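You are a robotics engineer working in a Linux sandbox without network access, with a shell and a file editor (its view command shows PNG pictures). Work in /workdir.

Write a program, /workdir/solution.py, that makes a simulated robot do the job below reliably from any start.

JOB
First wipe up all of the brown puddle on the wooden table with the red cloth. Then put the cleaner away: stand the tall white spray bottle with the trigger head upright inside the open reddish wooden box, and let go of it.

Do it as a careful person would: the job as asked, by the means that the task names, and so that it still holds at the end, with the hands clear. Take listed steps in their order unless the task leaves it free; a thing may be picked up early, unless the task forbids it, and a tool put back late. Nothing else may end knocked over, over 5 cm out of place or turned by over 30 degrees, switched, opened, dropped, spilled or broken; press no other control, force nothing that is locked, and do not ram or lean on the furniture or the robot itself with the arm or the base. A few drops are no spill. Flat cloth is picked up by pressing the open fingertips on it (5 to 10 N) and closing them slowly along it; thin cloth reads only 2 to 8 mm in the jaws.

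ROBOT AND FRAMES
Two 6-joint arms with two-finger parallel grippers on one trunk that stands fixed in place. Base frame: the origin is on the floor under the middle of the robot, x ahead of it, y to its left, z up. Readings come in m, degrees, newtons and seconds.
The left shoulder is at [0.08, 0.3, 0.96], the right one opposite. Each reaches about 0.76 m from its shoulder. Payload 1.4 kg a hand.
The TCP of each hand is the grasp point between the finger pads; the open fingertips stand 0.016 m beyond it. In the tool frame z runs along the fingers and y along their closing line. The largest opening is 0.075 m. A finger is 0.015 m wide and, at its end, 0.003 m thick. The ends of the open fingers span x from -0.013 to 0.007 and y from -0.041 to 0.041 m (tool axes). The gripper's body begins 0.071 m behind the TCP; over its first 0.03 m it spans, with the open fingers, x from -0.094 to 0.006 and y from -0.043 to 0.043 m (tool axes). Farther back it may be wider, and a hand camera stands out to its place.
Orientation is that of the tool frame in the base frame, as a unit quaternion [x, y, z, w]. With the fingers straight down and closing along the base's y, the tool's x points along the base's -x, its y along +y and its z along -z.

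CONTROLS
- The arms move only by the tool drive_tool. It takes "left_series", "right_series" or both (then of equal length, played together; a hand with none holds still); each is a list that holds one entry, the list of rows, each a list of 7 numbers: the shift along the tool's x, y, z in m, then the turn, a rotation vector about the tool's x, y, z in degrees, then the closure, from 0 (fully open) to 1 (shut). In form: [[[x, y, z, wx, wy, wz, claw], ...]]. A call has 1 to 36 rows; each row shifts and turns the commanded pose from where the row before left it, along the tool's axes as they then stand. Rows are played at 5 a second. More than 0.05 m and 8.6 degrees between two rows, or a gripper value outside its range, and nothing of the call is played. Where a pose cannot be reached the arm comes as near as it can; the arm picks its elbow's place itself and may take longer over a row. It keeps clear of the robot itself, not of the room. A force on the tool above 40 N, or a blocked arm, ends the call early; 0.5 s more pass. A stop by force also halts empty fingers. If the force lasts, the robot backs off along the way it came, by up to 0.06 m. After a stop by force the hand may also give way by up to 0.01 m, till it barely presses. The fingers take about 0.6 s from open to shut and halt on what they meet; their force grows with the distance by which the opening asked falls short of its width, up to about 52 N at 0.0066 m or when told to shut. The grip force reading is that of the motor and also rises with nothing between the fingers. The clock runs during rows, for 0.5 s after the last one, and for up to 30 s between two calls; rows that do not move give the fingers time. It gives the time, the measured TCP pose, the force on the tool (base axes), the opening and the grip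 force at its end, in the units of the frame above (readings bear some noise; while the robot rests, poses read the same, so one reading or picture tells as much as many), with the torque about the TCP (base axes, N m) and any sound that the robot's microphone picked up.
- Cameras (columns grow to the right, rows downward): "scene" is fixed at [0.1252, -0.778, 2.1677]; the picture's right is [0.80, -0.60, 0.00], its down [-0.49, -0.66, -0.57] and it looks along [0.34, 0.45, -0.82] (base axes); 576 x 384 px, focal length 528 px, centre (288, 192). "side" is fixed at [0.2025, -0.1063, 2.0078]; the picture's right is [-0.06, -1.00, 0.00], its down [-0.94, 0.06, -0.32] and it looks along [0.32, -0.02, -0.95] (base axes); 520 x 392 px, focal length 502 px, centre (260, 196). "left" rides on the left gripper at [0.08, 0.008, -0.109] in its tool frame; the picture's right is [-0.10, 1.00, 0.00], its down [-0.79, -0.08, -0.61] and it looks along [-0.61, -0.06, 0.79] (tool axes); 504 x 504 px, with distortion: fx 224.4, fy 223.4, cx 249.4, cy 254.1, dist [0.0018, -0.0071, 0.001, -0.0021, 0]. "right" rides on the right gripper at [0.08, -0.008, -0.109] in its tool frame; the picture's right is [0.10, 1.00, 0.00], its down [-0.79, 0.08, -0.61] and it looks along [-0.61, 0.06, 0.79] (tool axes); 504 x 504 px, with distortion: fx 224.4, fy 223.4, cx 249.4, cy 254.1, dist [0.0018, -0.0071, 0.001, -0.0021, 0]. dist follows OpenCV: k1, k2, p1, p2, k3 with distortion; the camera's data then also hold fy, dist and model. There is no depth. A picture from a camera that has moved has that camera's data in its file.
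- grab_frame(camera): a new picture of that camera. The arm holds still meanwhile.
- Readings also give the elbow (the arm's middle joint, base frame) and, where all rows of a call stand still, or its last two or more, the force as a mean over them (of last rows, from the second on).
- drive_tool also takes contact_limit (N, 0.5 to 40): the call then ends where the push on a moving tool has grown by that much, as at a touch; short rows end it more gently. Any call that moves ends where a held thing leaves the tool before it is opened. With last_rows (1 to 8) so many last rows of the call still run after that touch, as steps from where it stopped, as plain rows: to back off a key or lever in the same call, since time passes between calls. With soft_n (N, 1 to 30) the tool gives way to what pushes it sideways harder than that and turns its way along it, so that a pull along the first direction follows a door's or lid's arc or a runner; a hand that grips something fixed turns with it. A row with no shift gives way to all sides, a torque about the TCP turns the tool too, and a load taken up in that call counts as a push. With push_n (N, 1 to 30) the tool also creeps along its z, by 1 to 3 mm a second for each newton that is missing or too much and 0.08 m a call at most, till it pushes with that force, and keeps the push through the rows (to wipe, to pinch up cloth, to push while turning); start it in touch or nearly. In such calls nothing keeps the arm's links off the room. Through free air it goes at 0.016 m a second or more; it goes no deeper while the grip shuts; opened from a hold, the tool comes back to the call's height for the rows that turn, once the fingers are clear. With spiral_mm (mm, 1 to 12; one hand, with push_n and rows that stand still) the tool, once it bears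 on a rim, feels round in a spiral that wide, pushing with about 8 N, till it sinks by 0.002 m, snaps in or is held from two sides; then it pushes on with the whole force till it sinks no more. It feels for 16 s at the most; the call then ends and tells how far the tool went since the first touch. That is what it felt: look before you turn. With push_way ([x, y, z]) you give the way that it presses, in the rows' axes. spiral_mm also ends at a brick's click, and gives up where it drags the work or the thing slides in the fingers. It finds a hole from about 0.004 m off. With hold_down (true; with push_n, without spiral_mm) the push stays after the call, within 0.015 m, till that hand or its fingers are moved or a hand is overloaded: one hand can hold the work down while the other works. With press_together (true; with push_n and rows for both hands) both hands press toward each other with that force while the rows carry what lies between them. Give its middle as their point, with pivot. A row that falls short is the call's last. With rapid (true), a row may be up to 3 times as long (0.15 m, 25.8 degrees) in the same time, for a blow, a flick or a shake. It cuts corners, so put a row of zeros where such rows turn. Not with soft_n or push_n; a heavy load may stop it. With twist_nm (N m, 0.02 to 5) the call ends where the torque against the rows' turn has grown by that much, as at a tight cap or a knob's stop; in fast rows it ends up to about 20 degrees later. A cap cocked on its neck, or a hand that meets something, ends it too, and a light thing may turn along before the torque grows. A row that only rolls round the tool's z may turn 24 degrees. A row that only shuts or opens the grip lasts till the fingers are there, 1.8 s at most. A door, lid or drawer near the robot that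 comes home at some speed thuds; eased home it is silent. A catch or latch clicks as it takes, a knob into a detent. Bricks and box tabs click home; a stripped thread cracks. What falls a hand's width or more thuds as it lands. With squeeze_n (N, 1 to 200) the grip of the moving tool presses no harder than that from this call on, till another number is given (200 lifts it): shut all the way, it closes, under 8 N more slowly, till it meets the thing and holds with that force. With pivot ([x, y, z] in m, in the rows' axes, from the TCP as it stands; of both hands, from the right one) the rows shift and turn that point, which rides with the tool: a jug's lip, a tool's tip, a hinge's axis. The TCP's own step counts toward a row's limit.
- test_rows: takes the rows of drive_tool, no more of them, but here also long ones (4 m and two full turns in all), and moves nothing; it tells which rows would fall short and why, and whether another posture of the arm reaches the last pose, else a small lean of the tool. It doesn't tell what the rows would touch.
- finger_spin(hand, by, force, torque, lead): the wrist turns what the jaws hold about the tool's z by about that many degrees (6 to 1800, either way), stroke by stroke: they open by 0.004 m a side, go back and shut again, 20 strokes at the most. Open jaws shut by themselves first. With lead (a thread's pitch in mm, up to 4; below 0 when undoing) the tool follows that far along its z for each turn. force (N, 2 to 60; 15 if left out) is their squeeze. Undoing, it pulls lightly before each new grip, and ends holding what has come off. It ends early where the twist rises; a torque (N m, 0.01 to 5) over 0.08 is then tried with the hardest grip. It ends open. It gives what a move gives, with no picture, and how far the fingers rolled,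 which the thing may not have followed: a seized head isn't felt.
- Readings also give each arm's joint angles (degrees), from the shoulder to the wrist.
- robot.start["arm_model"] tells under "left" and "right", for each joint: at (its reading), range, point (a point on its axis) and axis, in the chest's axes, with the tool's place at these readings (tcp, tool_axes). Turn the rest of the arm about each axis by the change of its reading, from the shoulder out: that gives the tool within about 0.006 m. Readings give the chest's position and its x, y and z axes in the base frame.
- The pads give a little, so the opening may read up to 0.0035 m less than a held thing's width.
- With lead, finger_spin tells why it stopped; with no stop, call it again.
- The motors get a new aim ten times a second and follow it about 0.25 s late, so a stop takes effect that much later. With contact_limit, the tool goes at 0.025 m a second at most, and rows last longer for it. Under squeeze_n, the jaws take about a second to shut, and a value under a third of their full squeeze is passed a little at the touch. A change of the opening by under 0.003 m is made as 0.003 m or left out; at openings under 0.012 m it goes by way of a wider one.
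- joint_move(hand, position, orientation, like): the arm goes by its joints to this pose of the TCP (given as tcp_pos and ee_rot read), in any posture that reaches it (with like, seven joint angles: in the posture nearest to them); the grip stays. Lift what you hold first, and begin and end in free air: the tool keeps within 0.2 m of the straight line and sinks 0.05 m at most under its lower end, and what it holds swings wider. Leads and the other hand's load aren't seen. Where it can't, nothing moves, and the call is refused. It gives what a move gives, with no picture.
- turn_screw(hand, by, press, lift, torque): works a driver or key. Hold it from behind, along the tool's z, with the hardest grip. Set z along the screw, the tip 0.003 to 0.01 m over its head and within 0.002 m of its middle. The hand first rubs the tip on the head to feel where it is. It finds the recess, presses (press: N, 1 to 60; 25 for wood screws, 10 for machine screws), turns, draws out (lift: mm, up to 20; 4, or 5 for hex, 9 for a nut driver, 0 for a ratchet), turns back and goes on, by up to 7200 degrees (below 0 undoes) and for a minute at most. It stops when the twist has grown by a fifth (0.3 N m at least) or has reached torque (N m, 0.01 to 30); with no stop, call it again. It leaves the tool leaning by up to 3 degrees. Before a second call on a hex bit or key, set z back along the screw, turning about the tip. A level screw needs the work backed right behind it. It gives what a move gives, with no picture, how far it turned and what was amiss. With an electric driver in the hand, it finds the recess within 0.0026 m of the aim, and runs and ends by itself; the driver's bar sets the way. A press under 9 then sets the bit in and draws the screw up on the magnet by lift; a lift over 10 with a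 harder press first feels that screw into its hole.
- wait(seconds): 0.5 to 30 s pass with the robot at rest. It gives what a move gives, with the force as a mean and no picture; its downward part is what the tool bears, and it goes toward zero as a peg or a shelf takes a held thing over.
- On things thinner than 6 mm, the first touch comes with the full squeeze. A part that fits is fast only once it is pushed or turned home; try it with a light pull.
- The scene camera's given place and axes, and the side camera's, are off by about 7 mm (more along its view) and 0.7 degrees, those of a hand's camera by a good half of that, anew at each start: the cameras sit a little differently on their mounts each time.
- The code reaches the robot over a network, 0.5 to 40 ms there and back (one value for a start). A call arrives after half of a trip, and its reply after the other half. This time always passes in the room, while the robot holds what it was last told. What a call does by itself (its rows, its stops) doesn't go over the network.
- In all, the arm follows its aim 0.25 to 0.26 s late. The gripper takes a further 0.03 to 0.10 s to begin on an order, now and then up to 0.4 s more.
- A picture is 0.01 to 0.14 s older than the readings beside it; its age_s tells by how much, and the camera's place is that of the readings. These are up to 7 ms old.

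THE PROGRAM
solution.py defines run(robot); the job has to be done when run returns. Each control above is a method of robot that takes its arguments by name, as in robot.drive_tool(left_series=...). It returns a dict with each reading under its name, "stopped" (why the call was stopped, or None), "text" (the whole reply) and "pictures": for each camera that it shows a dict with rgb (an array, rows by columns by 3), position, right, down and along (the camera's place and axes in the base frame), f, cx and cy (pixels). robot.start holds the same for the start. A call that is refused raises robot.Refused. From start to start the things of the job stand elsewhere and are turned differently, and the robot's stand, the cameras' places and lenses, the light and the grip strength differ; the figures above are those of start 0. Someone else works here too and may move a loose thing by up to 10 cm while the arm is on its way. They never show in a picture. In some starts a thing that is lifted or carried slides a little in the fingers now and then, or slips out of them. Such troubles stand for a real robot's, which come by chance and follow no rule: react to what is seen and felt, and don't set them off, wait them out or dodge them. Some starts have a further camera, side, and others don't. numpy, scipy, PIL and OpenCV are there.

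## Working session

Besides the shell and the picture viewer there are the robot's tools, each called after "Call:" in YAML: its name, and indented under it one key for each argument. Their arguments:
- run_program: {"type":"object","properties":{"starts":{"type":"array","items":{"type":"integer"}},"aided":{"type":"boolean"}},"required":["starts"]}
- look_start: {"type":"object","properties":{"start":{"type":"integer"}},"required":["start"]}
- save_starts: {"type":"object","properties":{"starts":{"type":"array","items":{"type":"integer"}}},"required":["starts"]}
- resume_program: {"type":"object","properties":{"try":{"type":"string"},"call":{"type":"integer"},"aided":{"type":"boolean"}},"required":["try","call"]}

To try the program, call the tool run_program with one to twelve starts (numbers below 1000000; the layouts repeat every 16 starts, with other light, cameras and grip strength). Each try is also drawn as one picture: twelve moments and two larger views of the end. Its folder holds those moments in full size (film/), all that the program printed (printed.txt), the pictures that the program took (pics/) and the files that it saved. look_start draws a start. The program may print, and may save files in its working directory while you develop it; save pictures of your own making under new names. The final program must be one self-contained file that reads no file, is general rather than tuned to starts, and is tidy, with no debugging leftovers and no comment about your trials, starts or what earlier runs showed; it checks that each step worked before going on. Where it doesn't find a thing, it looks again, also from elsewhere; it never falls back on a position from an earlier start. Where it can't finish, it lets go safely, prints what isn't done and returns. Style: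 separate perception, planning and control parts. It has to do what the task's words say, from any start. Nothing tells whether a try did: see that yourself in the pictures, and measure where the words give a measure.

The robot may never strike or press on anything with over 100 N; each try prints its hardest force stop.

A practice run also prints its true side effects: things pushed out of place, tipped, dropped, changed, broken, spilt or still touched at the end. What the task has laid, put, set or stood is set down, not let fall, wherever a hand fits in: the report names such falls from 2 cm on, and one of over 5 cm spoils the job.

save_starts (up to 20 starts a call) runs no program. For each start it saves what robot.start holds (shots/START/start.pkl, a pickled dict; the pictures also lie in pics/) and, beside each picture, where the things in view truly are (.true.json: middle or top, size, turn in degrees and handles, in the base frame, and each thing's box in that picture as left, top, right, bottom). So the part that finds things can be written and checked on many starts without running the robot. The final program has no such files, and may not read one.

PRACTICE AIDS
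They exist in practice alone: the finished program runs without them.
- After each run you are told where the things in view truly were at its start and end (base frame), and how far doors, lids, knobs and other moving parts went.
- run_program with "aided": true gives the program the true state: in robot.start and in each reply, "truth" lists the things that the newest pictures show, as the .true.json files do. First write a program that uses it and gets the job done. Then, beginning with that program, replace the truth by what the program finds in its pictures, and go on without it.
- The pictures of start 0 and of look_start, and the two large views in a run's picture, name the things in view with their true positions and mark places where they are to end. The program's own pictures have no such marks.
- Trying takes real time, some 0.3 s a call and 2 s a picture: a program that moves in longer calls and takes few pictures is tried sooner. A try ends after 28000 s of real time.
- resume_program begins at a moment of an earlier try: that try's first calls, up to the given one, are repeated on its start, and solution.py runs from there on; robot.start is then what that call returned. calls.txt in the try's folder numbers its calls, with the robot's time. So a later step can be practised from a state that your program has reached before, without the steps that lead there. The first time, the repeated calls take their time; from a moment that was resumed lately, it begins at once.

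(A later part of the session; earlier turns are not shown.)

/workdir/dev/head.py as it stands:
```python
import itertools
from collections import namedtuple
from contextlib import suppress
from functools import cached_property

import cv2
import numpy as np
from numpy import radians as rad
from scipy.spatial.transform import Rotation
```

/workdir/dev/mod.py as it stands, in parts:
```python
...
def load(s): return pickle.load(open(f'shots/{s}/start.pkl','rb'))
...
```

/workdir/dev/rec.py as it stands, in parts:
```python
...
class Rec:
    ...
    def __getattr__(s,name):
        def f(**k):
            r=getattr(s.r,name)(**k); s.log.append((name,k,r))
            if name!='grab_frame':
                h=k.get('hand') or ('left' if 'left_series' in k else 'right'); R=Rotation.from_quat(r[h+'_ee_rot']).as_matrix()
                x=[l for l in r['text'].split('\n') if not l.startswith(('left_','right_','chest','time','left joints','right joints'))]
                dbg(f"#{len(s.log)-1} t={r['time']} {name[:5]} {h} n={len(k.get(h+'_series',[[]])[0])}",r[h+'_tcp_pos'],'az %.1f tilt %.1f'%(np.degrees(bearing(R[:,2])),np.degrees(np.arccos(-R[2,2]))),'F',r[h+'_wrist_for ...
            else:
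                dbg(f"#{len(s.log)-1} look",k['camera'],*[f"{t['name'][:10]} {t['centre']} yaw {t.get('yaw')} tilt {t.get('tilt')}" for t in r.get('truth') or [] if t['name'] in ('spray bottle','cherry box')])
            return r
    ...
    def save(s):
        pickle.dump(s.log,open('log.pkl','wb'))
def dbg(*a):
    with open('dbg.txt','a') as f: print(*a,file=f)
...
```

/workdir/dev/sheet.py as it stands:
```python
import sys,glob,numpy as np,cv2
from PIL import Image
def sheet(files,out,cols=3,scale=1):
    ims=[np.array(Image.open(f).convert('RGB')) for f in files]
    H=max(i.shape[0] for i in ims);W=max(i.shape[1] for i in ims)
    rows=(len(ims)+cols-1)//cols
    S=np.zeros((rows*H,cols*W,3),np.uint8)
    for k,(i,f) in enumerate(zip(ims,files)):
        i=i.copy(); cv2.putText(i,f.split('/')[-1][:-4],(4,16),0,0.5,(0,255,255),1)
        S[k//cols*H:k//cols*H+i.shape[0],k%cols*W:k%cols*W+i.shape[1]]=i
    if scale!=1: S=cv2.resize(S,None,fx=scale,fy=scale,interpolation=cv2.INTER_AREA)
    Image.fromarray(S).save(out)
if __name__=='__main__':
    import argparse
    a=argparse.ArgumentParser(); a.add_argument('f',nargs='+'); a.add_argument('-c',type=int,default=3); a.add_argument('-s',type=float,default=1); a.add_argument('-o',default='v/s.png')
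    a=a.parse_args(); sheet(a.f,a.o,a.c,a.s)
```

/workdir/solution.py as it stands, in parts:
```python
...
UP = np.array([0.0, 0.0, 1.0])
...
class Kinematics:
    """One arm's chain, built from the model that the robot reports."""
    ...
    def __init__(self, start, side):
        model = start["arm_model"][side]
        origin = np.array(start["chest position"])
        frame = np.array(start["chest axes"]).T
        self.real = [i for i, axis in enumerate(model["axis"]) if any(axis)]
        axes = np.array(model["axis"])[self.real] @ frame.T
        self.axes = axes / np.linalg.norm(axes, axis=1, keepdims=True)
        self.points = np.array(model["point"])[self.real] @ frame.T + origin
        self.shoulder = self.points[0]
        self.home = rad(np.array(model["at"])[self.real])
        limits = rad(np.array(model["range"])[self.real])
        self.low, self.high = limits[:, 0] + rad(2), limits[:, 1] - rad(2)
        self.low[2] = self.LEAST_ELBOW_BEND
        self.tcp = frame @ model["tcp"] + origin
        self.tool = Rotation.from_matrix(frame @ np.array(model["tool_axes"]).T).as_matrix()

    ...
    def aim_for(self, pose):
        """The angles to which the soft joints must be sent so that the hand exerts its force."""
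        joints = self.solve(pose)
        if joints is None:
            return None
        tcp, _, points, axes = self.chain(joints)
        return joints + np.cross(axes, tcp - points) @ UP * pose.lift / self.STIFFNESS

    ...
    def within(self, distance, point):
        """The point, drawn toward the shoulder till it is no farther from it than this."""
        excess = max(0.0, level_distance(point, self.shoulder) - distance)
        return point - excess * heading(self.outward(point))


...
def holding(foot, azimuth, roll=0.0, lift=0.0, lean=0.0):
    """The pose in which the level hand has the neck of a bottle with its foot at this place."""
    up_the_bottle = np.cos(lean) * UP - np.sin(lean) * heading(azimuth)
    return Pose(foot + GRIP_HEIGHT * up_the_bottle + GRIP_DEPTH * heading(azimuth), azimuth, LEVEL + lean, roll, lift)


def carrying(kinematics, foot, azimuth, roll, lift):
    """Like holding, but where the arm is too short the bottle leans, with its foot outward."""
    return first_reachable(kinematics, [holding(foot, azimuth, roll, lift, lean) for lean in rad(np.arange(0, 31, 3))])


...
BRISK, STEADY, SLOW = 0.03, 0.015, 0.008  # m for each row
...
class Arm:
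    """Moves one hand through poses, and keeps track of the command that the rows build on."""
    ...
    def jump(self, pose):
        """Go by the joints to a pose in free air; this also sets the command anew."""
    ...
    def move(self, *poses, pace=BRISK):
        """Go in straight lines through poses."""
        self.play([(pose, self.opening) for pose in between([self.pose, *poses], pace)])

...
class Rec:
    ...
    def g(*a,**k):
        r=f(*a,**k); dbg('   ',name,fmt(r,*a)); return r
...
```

Call:
run_program:
  starts: [0,1,5,13]
  aided: true

```text
start 0: the program ran to its end; ended at 135 s after 55 calls; force stops 0; side effects: none; picture: runs/016_start0/film.png
truly, at the start (base frame, m): solvent cloth middle [0.683, 0.008, 0.881], its own corners [[0.573, 0.079, 0.881], [0.574, -0.06, 0.881], [0.79, -0.058, 0.881], [0.789, 0.08, 0.881]], 100% lying open; spray bottle middle [0.527, -0.082, 1.015], turned -26.0 degrees; cherry box middle [0.596, -0.454, 0.915], turned -89.0 degrees; spray bottle trigger middle [0.494, -0.066, 1.105], turned to -0.0 degrees (shut 0.0, open 20.0)
truly, at the end (base frame, m): solvent cloth middle [0.67, 0.088, 0.891], its own corners [[0.63, 0.068, 0.883], [0.629, 0.105, 0.894], [0.73, 0.116, 0.881], [0.674, 0.161, 0.881]], 31% lying open; spray bottle middle [0.595, -0.453, 1.025], turned -66.0 degrees; cherry box middle [0.596, -0.454, 0.915], turned -89.0 degrees; spray bottle trigger middle [0.58, -0.419, 1.115], turned to -0.0 degrees (shut 0.0, open 20.0)
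truly, parts that move: spray bottle trigger turns from 0 (shut) to 20 (open) degrees: -0 at the start, -0 to -0 on the way, -0 at the end; inflator pressure dial turns from 0 (shut) to 180 (open) degrees: 0 at the start, 0 to 0 on the way, 0 at the end
The job is done.

start 1: the program ran to its end; ended at 177 s after 86 calls; force stops 0; side effects: none; picture: runs/016_start1/film.png
truly, at the start (base frame, m): solvent cloth middle [0.683, 0.258, 0.881], its own corners [[0.573, 0.329, 0.881], [0.574, 0.19, 0.881], [0.79, 0.192, 0.881], [0.789, 0.33, 0.881]], 100% lying open; spray bottle middle [0.668, 0.03, 1.015], turned 25.0 degrees; cherry box middle [0.752, -0.25, 0.915], turned 168.0 degrees; spray bottle trigger middle [0.635, 0.014, 1.105], turned to -0.0 degrees (shut 0.0, open 20.0)
truly, at the end (base frame, m): solvent cloth middle [0.701, 0.285, 0.888], its own corners [[0.644, 0.315, 0.882], [0.68, 0.293, 0.885], [0.801, 0.247, 0.881], [0.744, 0.366, 0.881]], 44% lying open; spray bottle middle [0.714, -0.269, 1.025], turned 46.0 degrees; cherry box middle [0.752, -0.25, 0.915], turned 168.0 degrees; spray bottle trigger middle [0.688, -0.295, 1.115], turned to -0.0 degrees (shut 0.0, open 20.0)
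truly, parts that move: spray bottle trigger turns from 0 (shut) to 20 (open) degrees: -0 at the start, -0 to -0 on the way, -0 at the end; inflator pressure dial turns from 0 (shut) to 180 (open) degrees: 0 at the start, 0 to 0 on the way, 0 at the end; inflator switch turns from 0 (shut) to 50 (open) degrees: -0 at the start, -0 to -0 on the way, -0 at the end
Setback in standing the bottle in the box: stopped (right hand): the held thing left the tool; the commanded pose is now the measured one.
Setback in standing the bottle in the box: stopped (right hand): the held thing left the tool; the commanded pose is now the measured one.
The job is done.

start 5: the program ran to its end; ended at 136 s after 55 calls; force stops 0; side effects: none; picture: runs/016_start5/film.png
truly, at the start (base frame, m): solvent cloth middle [0.683, 0.058, 0.881], its own corners [[0.573, 0.129, 0.881], [0.574, -0.01, 0.881], [0.79, -0.008, 0.881], [0.789, 0.13, 0.881]], 100% lying open; spray bottle middle [0.558, -0.113, 1.015], turned -43.0 degrees; cherry box middle [0.717, -0.392, 0.915], turned -103.0 degrees; spray bottle trigger middle [0.532, -0.088, 1.105], turned to -0.0 degrees (shut 0.0, open 20.0)
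truly, at the end (base frame, m): solvent cloth middle [0.651, 0.125, 0.888], its own corners [[0.603, 0.093, 0.902], [0.599, 0.091, 0.887], [0.697, 0.197, 0.881], [0.643, 0.203, 0.882]], 30% lying open; spray bottle middle [0.702, -0.394, 1.025], turned -59.0 degrees; cherry box middle [0.717, -0.392, 0.915], turned -103.0 degrees; spray bottle trigger middle [0.683, -0.363, 1.115], turned to -0.0 degrees (shut 0.0, open 20.0)
truly, parts that move: spray bottle trigger turns from 0 (shut) to 20 (open) degrees: -0 at the start, -0 to -0 on the way, -0 at the end; inflator pressure dial turns from 0 (shut) to 180 (open) degrees: 0 at the start, 0 to 0 on the way, 0 at the end; inflator switch turns from 0 (shut) to 50 (open) degrees: -0 at the start, -0 to -0 on the way, -0 at the end
The job is done.

start 13: the program ran to its end; ended at 139 s after 55 calls; force stops 0; side effects: none; picture: runs/016_start13/film.png
truly, at the start (base frame, m): solvent cloth middle [0.683, 0.058, 0.881], its own corners [[0.573, 0.129, 0.881], [0.574, -0.01, 0.881], [0.79, -0.008, 0.881], [0.789, 0.13, 0.881]], 100% lying open; spray bottle middle [0.721, -0.207, 1.015], turned 172.0 degrees; cherry box middle [0.738, -0.47, 0.915], turned 4.0 degrees; spray bottle trigger middle [0.758, -0.212, 1.105], turned to -0.0 degrees (shut 0.0, open 20.0)
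truly, at the end (base frame, m): solvent cloth middle [0.646, 0.12, 0.887], its own corners [[0.606, 0.118, 0.884], [0.642, 0.051, 0.881], [0.649, 0.205, 0.888], [0.632, 0.198, 0.881]], 34% lying open; spray bottle middle [0.737, -0.431, 1.025], turned 125.0 degrees; cherry box middle [0.738, -0.47, 0.915], turned 4.0 degrees
truly, parts that move: spray bottle trigger turns from 0 (shut) to 20 (open) degrees: -0 at the start, -0 to -0 on the way, -0 at the end; inflator pressure dial turns from 0 (shut) to 180 (open) degrees: 0 at the start, 0 to 0 on the way, 0 at the end; inflator switch turns from 0 (shut) to 50 (open) degrees: -0 at the start, -0 to -0 on the way, -0 at the end
The job is done.
```

```bash
cd /workdir; cut -c1-200 runs/016_start1/dbg.txt | sed 's/cherry box.*//' | head -120
```

```text
#1 t=1.2 joint left n=0 [0.3124, 0.2994, 1.0221] az 0.2 tilt 20.4 F [4.2, 1.2, 4.0] w 0.075
#2 t=2.4 joint right n=0 [0.3129, -0.2992, 1.0216] az 0.2 tilt 20.7 F [-1.5, 0.3, -1.1] w 0.075
#3 look side spray bott [0.668, 0.03, 1.015] yaw 25.0 tilt 0 
    find_patch ('puddle', (26, array([0.673, 0.451, 0.88 ])))
#4 t=6.0 drive left n=15 [0.5525, 0.4193, 1.0404] az 13.1 tilt 41.6 F [-6.7, -1.8, -4.1] w 0.075
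#5 look left spray bott [0.668, 0.03, 1.015] yaw 25.0 tilt 0 
    find_patch ('puddle', (55, array([0.698, 0.449, 0.88 ])))
#6 t=9.5 drive left n=15 [0.3133, 0.3009, 1.0216] az 0.4 tilt 20.3 F [-1.9, 0.2, -3.1] w 0.075
#7 look side spray bott [0.668, 0.03, 1.015] yaw 25.0 tilt 0 
    find_patch ('cloth', (276, array([0.689, 0.27 , 0.88 ])))
    fit bottle [0.674 0.041 0.88 ] yaw -156 m 0.88 [0. 0.]
    pinch_point [0.678 0.274 0.88 ]
#8 t=12.7 drive left n=10 [0.5986, 0.2795, 1.0228] az -2.2 tilt 35.3 F [-12.2, 0.3, -4.9] w 0.075
#9 look left spray bott [0.668, 0.03, 1.015] yaw 25.0 tilt 0 
    find_patch ('cloth', (327, array([0.703, 0.259, 0.88 ])))
    pinch_point [0.676 0.26  0.88 ]
#10 t=14.2 drive left n=4 [0.6744, 0.2615, 0.9533] az -3.6 tilt 42.2 F [-12.4, 1.2, -2.3] w 0.075
#11 t=16.1 drive left n=7 [0.6733, 0.2611, 0.9029] az -3.4 tilt 37.6 F [4.7, -0.5, 4.5] w 0.075
#12 t=28.4 drive left n=22 [0.6741, 0.2606, 0.8996] az -4.0 tilt 37.2 F [7.8, -0.5, 4.5] w 0.0064
#13 t=30.0 drive left n=3 [0.6741, 0.2605, 0.9169] az -3.7 tilt 38.4 F [7.8, -0.1, 0.0] w 0.0023
#14 t=31.4 drive left n=4 [0.7038, 0.3555, 0.934] az 4.8 tilt 46.8 F [7.3, -0.2, 2.7] w 0.0023
#15 t=39.6 drive left n=36 [0.6601, 0.3934, 0.9065] az 6.9 tilt 40.5 F [6.1, -1.3, 4.2] w 0.0023
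#16 t=44.9 drive left n=24 [0.6361, 0.3561, 0.9271] az 6.4 tilt 38.3 F [-2.0, -0.3, -1.0] w 0.0023
#17 t=46.1 drive left n=3 [0.7018, 0.3595, 0.9275] az 5.7 tilt 45.9 F [2.2, 0.8, 1.0] w 0.0023
#18 t=54.3 drive left n=36 [0.6617, 0.3953, 0.9063] az 7.1 tilt 40.7 F [-1.3, -2.2, 2.8] w 0.0023
#19 t=59.7 drive left n=24 [0.6397, 0.3545, 0.9298] az 5.8 tilt 38.6 F [8.7, 0.5, 2.3] w 0.0023
#20 t=60.8 drive left n=3 [0.7049, 0.3607, 0.9313] az 5.6 tilt 46.7 F [-12.9, -1.0, -2.3] w 0.0023
#21 t=69.0 drive left n=36 [0.6618, 0.3932, 0.9063] az 6.5 tilt 40.5 F [2.3, -1.1, 3.5] w 0.0023
#22 t=74.3 drive left n=24 [0.6373, 0.3558, 0.9282] az 5.6 tilt 38.3 F [-8.1, -2.0, -2.9] w 0.0023
#23 t=76.9 drive left n=10 [0.6794, 0.262, 0.9131] az -3.6 tilt 39.5 F [3.3, 0.3, 2.3] w 0.0023
#24 t=80.2 drive left n=8 [0.6787, 0.2599, 0.9062] az -3.7 tilt 38.9 F [1.7, 0.1, 1.4] w 0.075
#25 t=81.8 drive left n=5 [0.6013, 0.2651, 1.0142] az -3.9 tilt 34.3 F [4.6, -0.5, -0.2] w 0.075
#26 t=85.3 drive left n=15 [0.5851, 0.4189, 1.0344] az 12.7 tilt 41.1 F [4.2, 0.3, 0.8] w 0.075
#27 look left spray bott [0.668, 0.03, 1.015] yaw 25.0 tilt 0 
    find_patch ('puddle', None)
    bare_share 0.999034583568573
#28 t=88.9 drive left n=15 [0.3136, 0.2998, 1.0215] az -0.4 tilt 20.4 F [3.5, 1.1, 2.1] w 0.075
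#29 look side spray bott [0.668, 0.03, 1.015] yaw 25.0 tilt 0 
    fit bottle [0.674 0.041 0.88 ] yaw -157 m 0.89 [0. 0.]
    fit box [ 0.756 -0.237  0.88 ] yaw -12 m 0.92 [0. 0.]
    choose_approach ('psi', -7, 'noz', -180, 0.075)
#30 t=90.9 drive right n=4 [0.3111, -0.3002, 1.0201] az 0.1 tilt 20.3 F [0.4, 0.1, -0.5] w 0.075
#31 t=93.8 drive right n=12 [0.5097, -0.0302, 1.0932] az 22.0 tilt 89.4 F [-5.8, -3.5, -1.3] w 0.075
#32 look right spray bott [0.668, 0.03, 1.015] yaw 25.0 tilt 0 
    find_collar [0.676 0.03  1.099] yaw -158 m 0.84 [ 0.019 -0.038]
#33 t=95.8 drive right n=6 [0.5863, -0.0074, 1.0712] az 22.2 tilt 89.9 F [-6.8, -3.2, -0.6] w 0.075
#34 look right spray bott [0.668, 0.03, 1.015] yaw 25.0 tilt 0 
    find_collar [0.675 0.026 1.097] yaw -158 m 0.92 [-0.013 -0.046]
#35 t=97.7 drive right n=6 [0.6292, 0.009, 1.0729] az 22.2 tilt 90.5 F [-5.3, -3.4, -0.9] w 0.075
#36 look right spray bott [0.668, 0.03, 1.015] yaw 25.0 tilt 0 
    find_collar [0.677 0.027 1.099] yaw -156 m 0.84 [-0.011 -0.054]
#37 t=99.9 drive right n=7 [0.6791, 0.0291, 1.0773] az 22.3 tilt 90.6 F [-10.8, -5.7, -1.9] w 0.075
#38 t=102.2 drive right n=8 [0.679, 0.0302, 1.0784] az 22.7 tilt 90.6 F [-4.5, -1.2, 0.8] w 0.0315
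#39 look side spray bott [0.671, 0.028, 1.016] yaw 27.0 tilt 1 
    fit bottle [0.68 0.04 0.88] yaw -153 m 0.26 [0. 0.]
#40 look side spray bott [0.671, 0.028, 1.016] yaw 27.0 tilt 1 
    fit box [ 0.756 -0.237  0.88 ] yaw -12 m 0.92 [0. 0.]
    choose_spot (array([ 0.753, -0.25 ,  0.893]), -1, 'room 0.037')
#41 t=104.1 drive right n=3 [0.6793, 0.0295, 1.0806] az 22.6 tilt 90.9 F [-9.1, -4.7, -5.0] w 0.0315
#42 t=105.5 joint right n=0 [0.6487, 0.0139, 1.2965] az 22.4 tilt 107.1 F [-1.2, -0.8, 0.4] w 0.0 stopped (right hand): the held thing left the tool; the commanded pose is now the measured one
#43 t=108.0 drive right n=10 [0.6505, 0.0156, 1.2884] az 22.9 tilt 106.1 F [-2.3, -1.1, -1.0] w 0.075
#44 t=111.5 drive right n=15 [0.5436, -0.0305, 1.2864] az 23.2 tilt 105.4 F [6.2, 3.3, 3.2] w 0.075
#45 t=115.1 drive right n=15 [0.3091, -0.2999, 1.0224] az -1.7 tilt 19.8 F [-2.3, 0.8, -3.3] w 0.075
#46 look side spray bott [0.64, 0.01, 1.015] yaw 28.0 tilt 0 
    fit bottle [0.646 0.022 0.88 ] yaw -153 m 0.88 [0. 0.]
    fit box [ 0.756 -0.237  0.88 ] yaw -12 m 0.92 [0. 0.]
    choose_approach ('psi', -2, 'noz', -180, 0.075)
#47 t=117.0 drive right n=4 [0.3082, -0.2999, 1.0217] az -1.8 tilt 19.3 F [-1.5, -0.1, 0.0] w 0.075
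#48 t=120.0 drive right n=12 [0.4892, -0.0598, 1.0906] az 26.7 tilt 88.5 F [-0.5, -1.2, 1.1] w 0.075
#49 look right spray bott [0.64, 0.01, 1.015] yaw 28.0 tilt 0 
    find_collar [0.649 0.011 1.099] yaw -154 m 0.83 [ 0.011 -0.04 ]
#50 t=121.9 drive right n=6 [0.5609, -0.0318, 1.0637] az 26.9 tilt 88.5 F [-4.5, -1.9, -1.4] w 0.075
#51 look right spray bott [0.64, 0.01, 1.015] yaw 28.0 tilt 0 
    find_collar [0.648 0.006 1.096] yaw -153 m 0.91 [-0.006 -0.052]
#52 t=123.8 drive right n=6 [0.6045, -0.014, 1.0655] az 27.1 tilt 89.5 F [-4.8, -2.6, -1.2] w 0.075
#53 look right spray bott [0.64, 0.01, 1.015] yaw 28.0 tilt 0 
    find_collar [0.65  0.009 1.098] yaw -154 m 0.81 [-0.006 -0.049]
#54 t=126.0 drive right n=7 [0.6522, 0.0109, 1.069] az 27.0 tilt 89.9 F [-2.7, -1.1, -0.2] w 0.075
#55 t=128.8 drive right n=8 [0.6521, 0.0117, 1.0695] az 27.3 tilt 89.9 F [-4.7, -2.7, -0.4] w 0.0306
#56 look side spray bott [0.644, 0.009, 1.016] yaw 29.0 tilt 2 
    fit bottle [0.653 0.02  0.88 ] yaw -150 m 0.39 [0. 0.]
#57 look side spray bott [0.644, 0.009, 1.016] yaw 29.0 tilt 2 
    fit box [ 0.757 -0.237  0.88 ] yaw -12 m 0.92 [0. 0.]
    choose_spot (array([ 0.754, -0.248,  0.892]), 4, 'room 0.037')
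#58 t=130.8 drive right n=3 [0.6525, 0.0115, 1.0715] az 27.1 tilt 90.1 F [-5.6, -2.0, -1.4] w 0.0306
#59 t=132.1 joint right n=0 [0.6373, 0.004, 1.2774] az 27.1 tilt 102.6 F [-0.1, 0.7, 1.2] w 0.0 stopped (right hand): the held thing left the tool; the commanded pose is now the measured one
#60 t=134.6 drive right n=10 [0.6386, 0.0047, 1.2733] az 27.2 tilt 102.1 F [-2.9, -2.2, -1.2] w 0.075
#61 t=138.1 drive right n=15 [0.5374, -0.0469, 1.264] az 27.3 tilt 100.4 F [7.2, 2.5, 3.8] w 0.075
#62 t=141.7 drive right n=15 [0.3107, -0.2985, 1.0217] az -2.0 tilt 20.0 F [0.8, 0.1, 1.3] w 0.075
#63 look side spray bott [0.602, -0.012, 1.015] yaw 31.0 tilt 0 
    fit bottle [ 0.609 -0.001  0.88 ] yaw -149 m 0.87 [0. 0.]
    fit box [ 0.756 -0.237  0.88 ] yaw -12 m 0.92 [0. 0.]
    choose_approach ('psi', 3, 'noz', -180, 0.075)
#64 t=143.6 drive right n=4 [0.3107, -0.2986, 1.0217] az -2.0 tilt 20.0 F [-0.5, 0.4, 1.2] w 0.075
#65 t=146.6 drive right n=12 [0.4592, -0.094, 1.0945] az 31.2 tilt 89.1 F [-1.2, -2.1, 0.9] w 0.075
#66 look right spray bott [0.602, -0.012, 1.015] yaw 31.0 tilt 0 
    find_collar [ 0.61  -0.011  1.098] yaw -149 m 0.84 [ 0.009 -0.042]
#67 t=148.7 drive right n=6 [0.5276, -0.0613, 1.059] az 31.2 tilt 88.3 F [-1.6, 0.2, 1.4] w 0.075
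#68 look right spray bott [0.602, -0.012, 1.015] yaw 31.0 tilt 0 
    find_collar [ 0.61  -0.015  1.096] yaw -149 m 0.87 [-0.004 -0.051]
#69 t=150.7 drive right n=6 [0.5699, -0.0392, 1.0604] az 31.4 tilt 89.4 F [-4.7, -1.8, -1.0] w 0.075
#70 look right spray bott [0.602, -0.012, 1.015] yaw 31.0 tilt 0 
    find_collar [ 0.611 -0.011  1.096] yaw -151 m 0.82 [ 0.    -0.052]
#71 t=152.8 drive right n=7 [0.6136, -0.0099, 1.0642] az 31.4 tilt 89.7 F [-7.3, -4.7, 0.1] w 0.075
#72 t=155.1 drive right n=8 [0.6136, -0.0087, 1.0646] az 31.5 tilt 89.6 F [-2.9, -2.2, 1.0] w 0.0315
#73 look side spray bott [0.607, -0.014, 1.016] yaw 32.0 tilt 2 
    fit bottle [ 0.617 -0.003  0.88 ] yaw -144 m 0.46 [0. 0.]
#74 look side spray bott [0.607, -0.014, 1.016] yaw 32.0 tilt 2 
    fit box [ 0.756 -0.237  0.88 ] yaw -12 m 0.91 [0. 0.]
    choose_spot (array([ 0.75 , -0.245,  0.89 ]), 35, 'room 0.047')
#75 t=157.1 drive right n=3 [0.6142, -0.0096, 1.0667] az 31.3 tilt 89.8 F [-6.2, -2.8, -4.9] w 0.0315
#76 t=158.2 joint right n=0 [0.6139, -0.0098, 1.2309] az 31.3 tilt 90.8 F [-4.4, -2.5, -11.3] w 0.0304
#77 t=159.4 joint right n=0 [0.7286, -0.3039, 1.208] az 28.9 tilt 99.9 F [-13.5, -2.3, -13.3] w 0.0299
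#78 look side spray bott [0.725, -0.313, 1.151] yaw 35.0 tilt 3 
    fit box [ 0.756 -0.237  0.88 ] yaw -12 m 0.75 [0. 0.]
#79 t=164.9 drive right n=24 [0.7514, -0.2432, 1.087] az 34.8 tilt 90.3 F [-13.3, 0.0, -4.5] w 0.0292
#80 t=166.3 drive right n=4 [0.7528, -0.2432, 1.0853] az 34.9 tilt 89.7 F [1.9, -1.0, 2.2] w 0.0292
#81 look side spray bott [0.74, -0.254, 1.032] yaw 43.0 tilt 13 
    fit bottle [ 0.765 -0.235  0.893] yaw -138 m 0.46 [0. 0.]
#82 t=169.7 drive right n=10 [0.7529, -0.2449, 1.0858] az 34.8 tilt 89.9 F [-2.0, -0.9, -0.9] w 0.075
```

View /workdir/runs/016_start1/film.png

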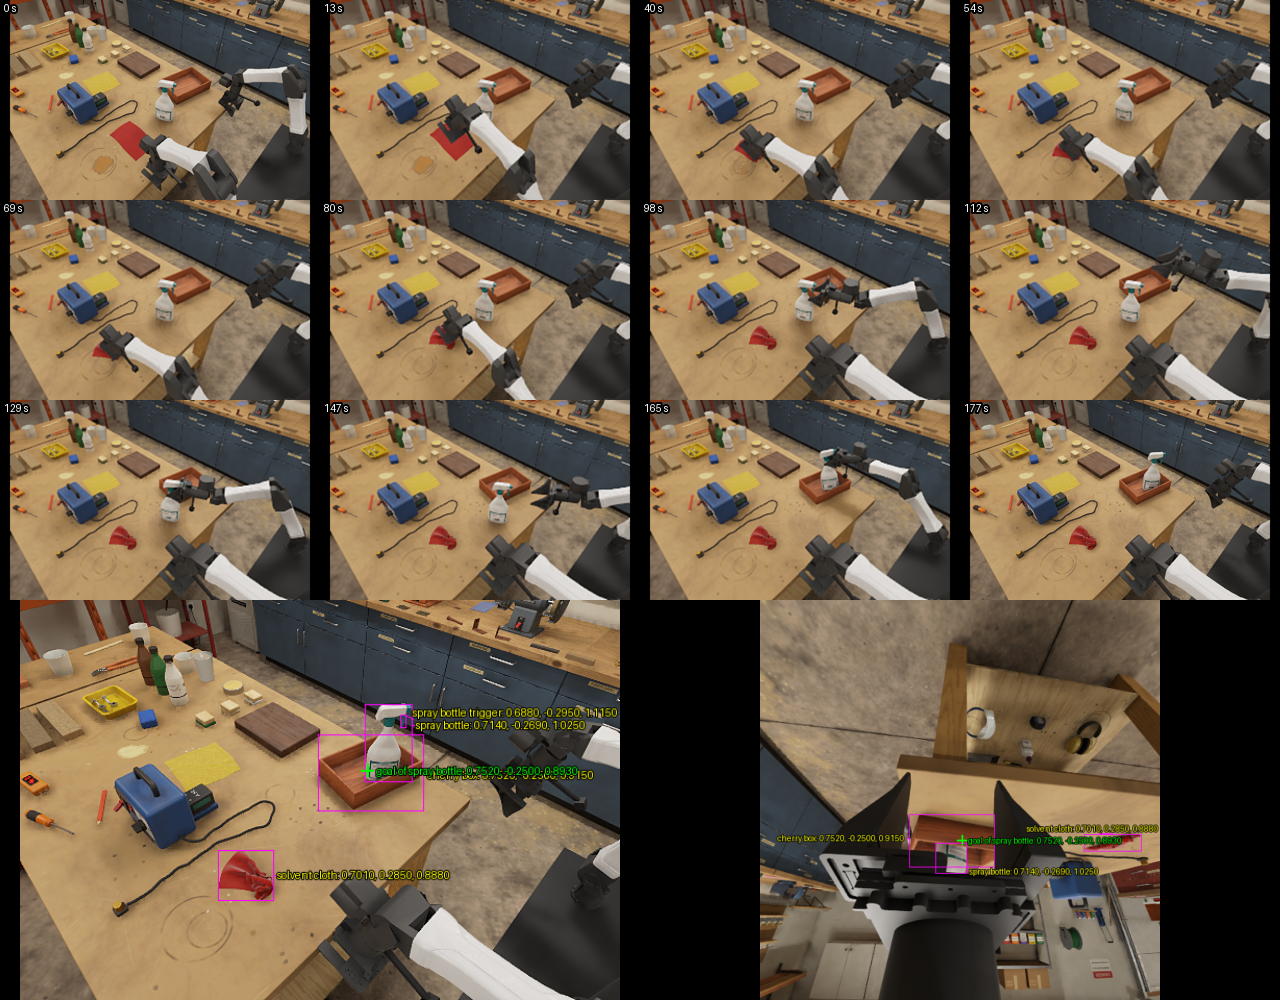

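```bash
cd /workdir && sed -n 38,46p runs/016_start1/calls.txt | cut -c1-220; cat > dev/r1.py <<'EOF'
def run(robot):
    robot=Rec(robot); dbg(list(robot.start))
    robot.start=dict(pickle.load(open('/workdir/shots/1/start.pkl','rb')),**robot.start) if 'arm_model' not in robot.start else robot.start
    A=Arm(robot,'right'); k=A.kinematics; g=lambda c:robot.grab_frame(camera=c)
    g('right'); g('side')
    foot=np.array([0.677,0.027,0.88]); az=rad(22.2); roll=rad(2.6)
    A.opening=0.0; A.pose=holding(foot,az,roll,0.0); A.aim=k.aim_for(A.pose)
    try:
        w=holding(k.within(0.56,foot+0.14*UP),az-rad(55),roll,7)
        A.move(holding(foot,az,roll,7),carrying(k,foot+0.1*UP,az,roll,7),w,pace=STEADY)
    except Setback as e: dbg(e)
    g('right'); g('side'); robot.save()
EOF
cat dev/head.py src/[a-d]*.py dev/rec.py dev/r1.py > solution.py; python - <<'EOF'
import pickle
st=pickle.load(open('/workdir/shots/1/start.pkl','rb')); print(list(st))
s=open('/workdir/solution.py').read()
keep={k:st[k] for k in ('arm_model','chest position','chest axes')}
s=s.replace("pickle.load(open('/workdir/shots/1/start.pkl','rb'))",repr(keep)); open('/workdir/solution.py','w').write(s)
EOF
```

```text
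38 102.2 s drive_tool
39 102.2 s grab_frame
40 102.5 s grab_frame
41 104.1 s drive_tool
42 105.5 s joint_move
43 108.0 s drive_tool
44 111.5 s drive_tool
45 115.1 s drive_tool
46 115.1 s grab_frame
['stopped', 'text', 'time', 'left_tcp_pos', 'left_ee_rot', 'left_wrist_force', 'left_ft_torque', 'left_grip_width', 'left_gripper_force', 'left_joint angles', 'left_elbow', 'right_tcp_pos', 'right_ee_rot', 'right_wrist_force', 'right_ft_torque', 'right_grip_width', 'right_gripper_force', 'right_joint angles', 'right_elbow', 'chest position', 'chest axes', 'pictures', 'arm_model']
```

Call:
resume_program:
  try: "016_start1"
  call: 40
  aided: true

```text
start 1: the program ran to its end; ended at 106 s after 5 calls; force stops 0; side effects: none; picture: runs/017_start1/film.png
truly, at the start (base frame, m): solvent cloth middle [0.683, 0.258, 0.881], its own corners [[0.573, 0.329, 0.881], [0.574, 0.19, 0.881], [0.79, 0.192, 0.881], [0.789, 0.33, 0.881]], 100% lying open; spray bottle middle [0.668, 0.03, 1.015], turned 25.0 degrees; cherry box middle [0.752, -0.25, 0.915], turned 168.0 degrees; spray bottle trigger middle [0.635, 0.014, 1.105], turned to -0.0 degrees (shut 0.0, open 20.0)
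truly, at the end (base frame, m): solvent cloth middle [0.701, 0.285, 0.888], its own corners [[0.644, 0.315, 0.882], [0.68, 0.293, 0.885], [0.801, 0.247, 0.881], [0.744, 0.366, 0.881]], 44% lying open; spray bottle middle [0.662, 0.027, 1.015], turned 27.0 degrees; cherry box middle [0.752, -0.25, 0.915], turned 168.0 degrees; spray bottle trigger middle [0.628, 0.011, 1.105], turned to -0.0 degrees (shut 0.0, open 20.0)
truly, parts that move: spray bottle trigger turns from 0 (shut) to 20 (open) degrees: -0 at the start, -0 to -0 on the way, -0 at the end; inflator pressure dial turns from 0 (shut) to 180 (open) degrees: 0 at the start, 0 to 0 on the way, 0 at the end; inflator switch turns from 0 (shut) to 50 (open) degrees: -0 at the start, -0 to -0 on the way, -0 at the end
```

```bash
cd /workdir && cut -c1-420 runs/017_start1/dbg.txt; python dev/sheet.py -c 2 -s 1 $(ls runs/017_start1/pics/*.png | tail -4)
```

```text
['stopped', 'text', 'time', 'left_tcp_pos', 'left_ee_rot', 'left_wrist_force', 'left_ft_torque', 'left_grip_width', 'left_gripper_force', 'left_joint angles', 'left_elbow', 'right_tcp_pos', 'right_ee_rot', 'right_wrist_force', 'right_ft_torque', 'right_grip_width', 'right_gripper_force', 'right_joint angles', 'right_elbow', 'chest position', 'chest axes', 'taken', 'truth', 'pictures', 'arm_model']
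#1 look right spray bott [0.671, 0.028, 1.016] yaw 27.0 tilt 1 cherry box [0.752, -0.25, 0.915] yaw 168.0 tilt 0
#2 look side spray bott [0.671, 0.028, 1.016] yaw 27.0 tilt 1 cherry box [0.752, -0.25, 0.915] yaw 168.0 tilt 0
#3 t=106.2 drive right n=23 [0.6579, 0.0155, 1.2631] az 21.7 tilt 107.9 F [0.9, 1.4, 1.5] w 0.0 stopped in row 14 (right hand): the held thing left the tool; the commanded pose is now the measured one
stopped in row 14 (right hand): the held thing left the tool; the commanded pose is now the measured one
#4 look right spray bott [0.662, 0.026, 1.015] yaw 27.0 tilt 0 cherry box [0.752, -0.25, 0.915] yaw 168.0 tilt 0
#5 look side spray bott [0.662, 0.027, 1.015] yaw 27.0 tilt 0 cherry box [0.752, -0.25, 0.915] yaw 168.0 tilt 0
```

View /workdir/v/s.png

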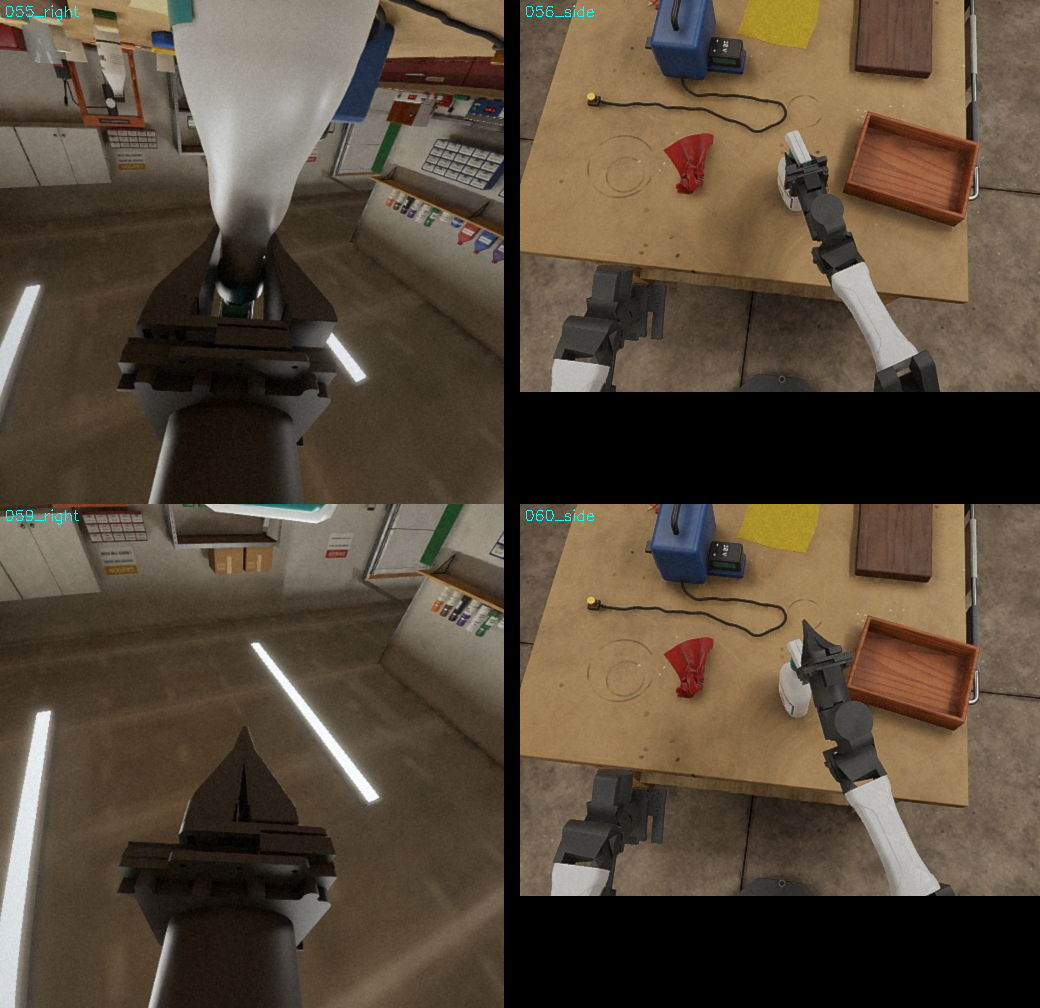

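```bash
cd /workdir && sed -i "s/'w',r\[h+'_grip_width'\],/'w',r[h+'_grip_width'],r[h+'_gripper_force'],/" dev/rec.py && python - <<'EOF'
import pickle
for f in ('015_start1','016_start1','015_start5','015_start8','015_start15','016_start0','016_start5','016_start13'):
    log=pickle.load(open(f'runs/{f}/log.pkl','rb')); print(f,[(r['right_grip_width'],r['right_gripper_force']) for n,k,r in log if r.get('right_grip_width',1)<0.04][:12])
EOF
cat > dev/r1.py <<'EOF'
def run(robot):
    robot=Rec(robot)
    A=Arm(robot,'right'); k=Kinematics(robot.start,'right'); g=lambda c:robot.grab_frame(camera=c)
    foot=np.array([0.677,0.027,0.88]); az=rad(22.2); roll=rad(2.6)
    A.opening=0.0; A.pose=holding(foot,az,roll,0.0); A.aim=k.aim_for(A.pose)
    try:
        for f in (3.5,5): A.move(holding(foot,az,roll,f)); g('side')
        for dz,f in ((0,6),(0,7),(0.008,7),(0.016,7),(0.024,7),(0.035,7),(0.05,7)):
            A.jump(holding(foot+dz*UP,az,roll,f)); g('side')
    except Setback as e: dbg(e)
    g('right'); g('side'); robot.save()
EOF
cat dev/head.py src/[a-d]*.py dev/rec.py dev/r1.py > solution.py
```

```text
015_start1 [(0.0317, 56.9), (0.0317, 57.2), (0.0317, 56.9), (0.0317, 56.8), (0.0317, 57.0), (0.0317, 56.5)]
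016_start1 [(0.0315, 56.6), (0.0315, 57.4), (0.0, 42.0), (0.0306, 56.7), (0.0306, 56.6), (0.0, 38.8), (0.0315, 56.9), (0.0315, 56.7), (0.0304, 51.4), (0.0299, 48.9), (0.0292, 56.5), (0.0292, 56.0)]
015_start5 [(0.0304, 52.2), (0.0304, 52.6), (0.0304, 51.7), (0.0304, 53.1), (0.0304, 52.5), (0.0304, 52.4)]
015_start8 [(0.0318, 51.4), (0.0318, 51.8), (0.0318, 51.5), (0.032, 52.0), (0.0318, 52.1), (0.0318, 51.8)]
015_start15 [(0.0322, 50.8), (0.0322, 51.2), (0.0318, 49.9), (0.0318, 49.7), (0.0318, 50.1), (0.0318, 50.2)]
016_start0 [(0.0312, 52.0), (0.0312, 51.9), (0.0298, 52.0), (0.0298, 52.5), (0.0298, 52.2), (0.0298, 52.2)]
016_start5 [(0.0304, 52.7), (0.0304, 52.9), (0.0304, 52.6), (0.0304, 52.4), (0.0304, 52.4), (0.0304, 52.6)]
016_start13 [(0.0306, 57.5), (0.0306, 57.3), (0.0301, 54.2), (0.0298, 53.1), (0.0298, 52.9), (0.0298, 52.9)]
```

Call:
resume_program:
  try: "016_start1"
  call: 40
  aided: true

```text
start 1: the program ran to its end; ended at 105 s after 5 calls; force stops 0; side effects: spray cleaner is still touched; picture: runs/018_start1/film.png
truly, at the start (base frame, m): solvent cloth middle [0.683, 0.258, 0.881], its own corners [[0.573, 0.329, 0.881], [0.574, 0.19, 0.881], [0.79, 0.192, 0.881], [0.789, 0.33, 0.881]], 100% lying open; spray bottle middle [0.668, 0.03, 1.015], turned 25.0 degrees; cherry box middle [0.752, -0.25, 0.915], turned 168.0 degrees; spray bottle trigger middle [0.635, 0.014, 1.105], turned to -0.0 degrees (shut 0.0, open 20.0)
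truly, at the end (base frame, m): solvent cloth middle [0.701, 0.285, 0.888], its own corners [[0.644, 0.315, 0.882], [0.68, 0.293, 0.885], [0.801, 0.247, 0.881], [0.744, 0.366, 0.881]], 44% lying open; spray bottle middle [0.671, 0.028, 1.016], turned 27.0 degrees; cherry box middle [0.752, -0.25, 0.915], turned 168.0 degrees; spray bottle trigger middle [0.64, 0.011, 1.106], turned to -0.0 degrees (shut 0.0, open 20.0); inflator hose middle [0.879, 0.269, 0.885]; inflator battery middle [1.02, 0.242, 0.925], turned -180.0 degrees
truly, parts that move: spray bottle trigger turns from 0 (shut) to 20 (open) degrees: -0 at the start, -0 to -0 on the way, -0 at the end
```

```bash
cd /workdir && sed 's/cherry box.*//' runs/018_start1/dbg.txt | cut -c1-200
```

```text
#1 t=103.6 drive right n=3 [0.6791, 0.0295, 1.0805] az 22.7 tilt 90.8 F [-9.5, -5.4, -6.3] w 0.0315 56.7
#2 look side spray bott [0.671, 0.028, 1.016] yaw 27.0 tilt 1 
#3 t=105.2 drive right n=2 [0.6788, 0.0306, 1.0791] az 22.7 tilt 90.6 F [-1.1, 0.4, 0.1] w 0.0315 56.4 stops so far: 1 stopped in row 2 (right hand): the arm was blocked; the commanded pose is now the
stopped in row 2 (right hand): the arm was blocked; the commanded pose is now the measured one
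#4 look right spray bott [0.671, 0.028, 1.016] yaw 27.0 tilt 1 
#5 look side spray bott [0.671, 0.028, 1.016] yaw 27.0 tilt 1 
```

```bash
cd /workdir && sed -i 's/for f in (3.5,5):/for f in (3.5,):/; s/((0,6),/((0,5),(0,6),/' dev/r1.py && cat dev/head.py src/[a-d]*.py dev/rec.py dev/r1.py > solution.py
```

```text
(no output)
```

Call:
resume_program:
  try: "016_start1"
  call: 40
  aided: true

```text
start 1: the program ran to its end; ended at 109 s after 19 calls; force stops 0; side effects: none; picture: runs/019_start1/film.png
truly, at the start (base frame, m): solvent cloth middle [0.683, 0.258, 0.881], its own corners [[0.573, 0.329, 0.881], [0.574, 0.19, 0.881], [0.79, 0.192, 0.881], [0.789, 0.33, 0.881]], 100% lying open; spray bottle middle [0.668, 0.03, 1.015], turned 25.0 degrees; cherry box middle [0.752, -0.25, 0.915], turned 168.0 degrees; spray bottle trigger middle [0.635, 0.014, 1.105], turned to -0.0 degrees (shut 0.0, open 20.0)
truly, at the end (base frame, m): solvent cloth middle [0.701, 0.285, 0.888], its own corners [[0.644, 0.315, 0.882], [0.68, 0.293, 0.885], [0.801, 0.247, 0.881], [0.744, 0.366, 0.881]], 44% lying open; spray bottle middle [0.663, 0.026, 1.015], turned 27.0 degrees; cherry box middle [0.752, -0.25, 0.915], turned 168.0 degrees; spray bottle trigger middle [0.631, 0.009, 1.106], turned to -0.0 degrees (shut 0.0, open 20.0); inflator hose middle [0.879, 0.269, 0.885]
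truly, parts that move: spray bottle trigger turns from 0 (shut) to 20 (open) degrees: -0 at the start, -0 to -0 on the way, -0 at the end
```

```bash
cd /workdir && sed 's/cherry box.*//' runs/019_start1/dbg.txt | cut -c1-200
```

```text
#1 t=103.6 drive right n=3 [0.6791, 0.0295, 1.0805] az 22.7 tilt 90.8 F [-9.5, -5.4, -6.3] w 0.0315 56.7
#2 look side spray bott [0.671, 0.028, 1.016] yaw 27.0 tilt 1 
#3 t=104.4 joint right n=0 [0.6792, 0.0295, 1.082] az 22.4 tilt 91.1 F [0.6, 1.5, -2.1] w 0.0315 56.4
#4 look side spray bott [0.671, 0.028, 1.016] yaw 27.0 tilt 1 
#5 t=105.1 joint right n=0 [0.6795, 0.0291, 1.0824] az 22.5 tilt 91.1 F [-5.7, -3.2, -5.6] w 0.0315 56.3
#6 look side spray bott [0.671, 0.028, 1.016] yaw 27.0 tilt 1 
#7 t=105.8 joint right n=0 [0.6796, 0.029, 1.083] az 22.5 tilt 91.2 F [-2.6, 0.3, -4.7] w 0.0315 57.0
#8 look side spray bott [0.671, 0.028, 1.016] yaw 27.0 tilt 1 
#9 t=106.6 joint right n=0 [0.6795, 0.0288, 1.0833] az 22.4 tilt 90.6 F [-15.9, -8.5, -11.3] w 0.0315 57.0
#10 look side spray bott [0.67, 0.027, 1.016] yaw 27.0 tilt 2 
#11 t=107.3 joint right n=0 [0.6788, 0.0285, 1.0839] az 22.4 tilt 89.6 F [-10.0, -5.5, -9.8] w 0.0315 56.8
#12 look side spray bott [0.669, 0.027, 1.017] yaw 27.0 tilt 3 
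#13 t=108.1 joint right n=0 [0.6793, 0.0289, 1.0929] az 22.4 tilt 89.6 F [-9.3, -4.6, -9.7] w 0.0315 57.3
#14 look side spray bott [0.67, 0.027, 1.026] yaw 27.0 tilt 3 
#15 t=108.8 joint right n=0 [0.6803, 0.029, 1.1633] az 22.3 tilt 99.1 F [1.3, 0.9, -2.1] w 0.0324 0.1
#16 look side spray bott [0.669, 0.029, 1.017] yaw 27.0 tilt 3 
#17 t=109.4 joint right n=0 [0.6769, 0.0284, 1.1794] az 22.3 tilt 101.3 F [-0.2, -0.3, -0.2] w 0.0 43.4 stopped (right hand): the held thing left the tool; the commanded pose is now the measured one
stopped (right hand): the held thing left the tool; the commanded pose is now the measured one
#18 look right spray bott [0.663, 0.026, 1.015] yaw 27.0 tilt 1 
#19 look side spray bott [0.663, 0.026, 1.015] yaw 27.0 tilt 1 
```

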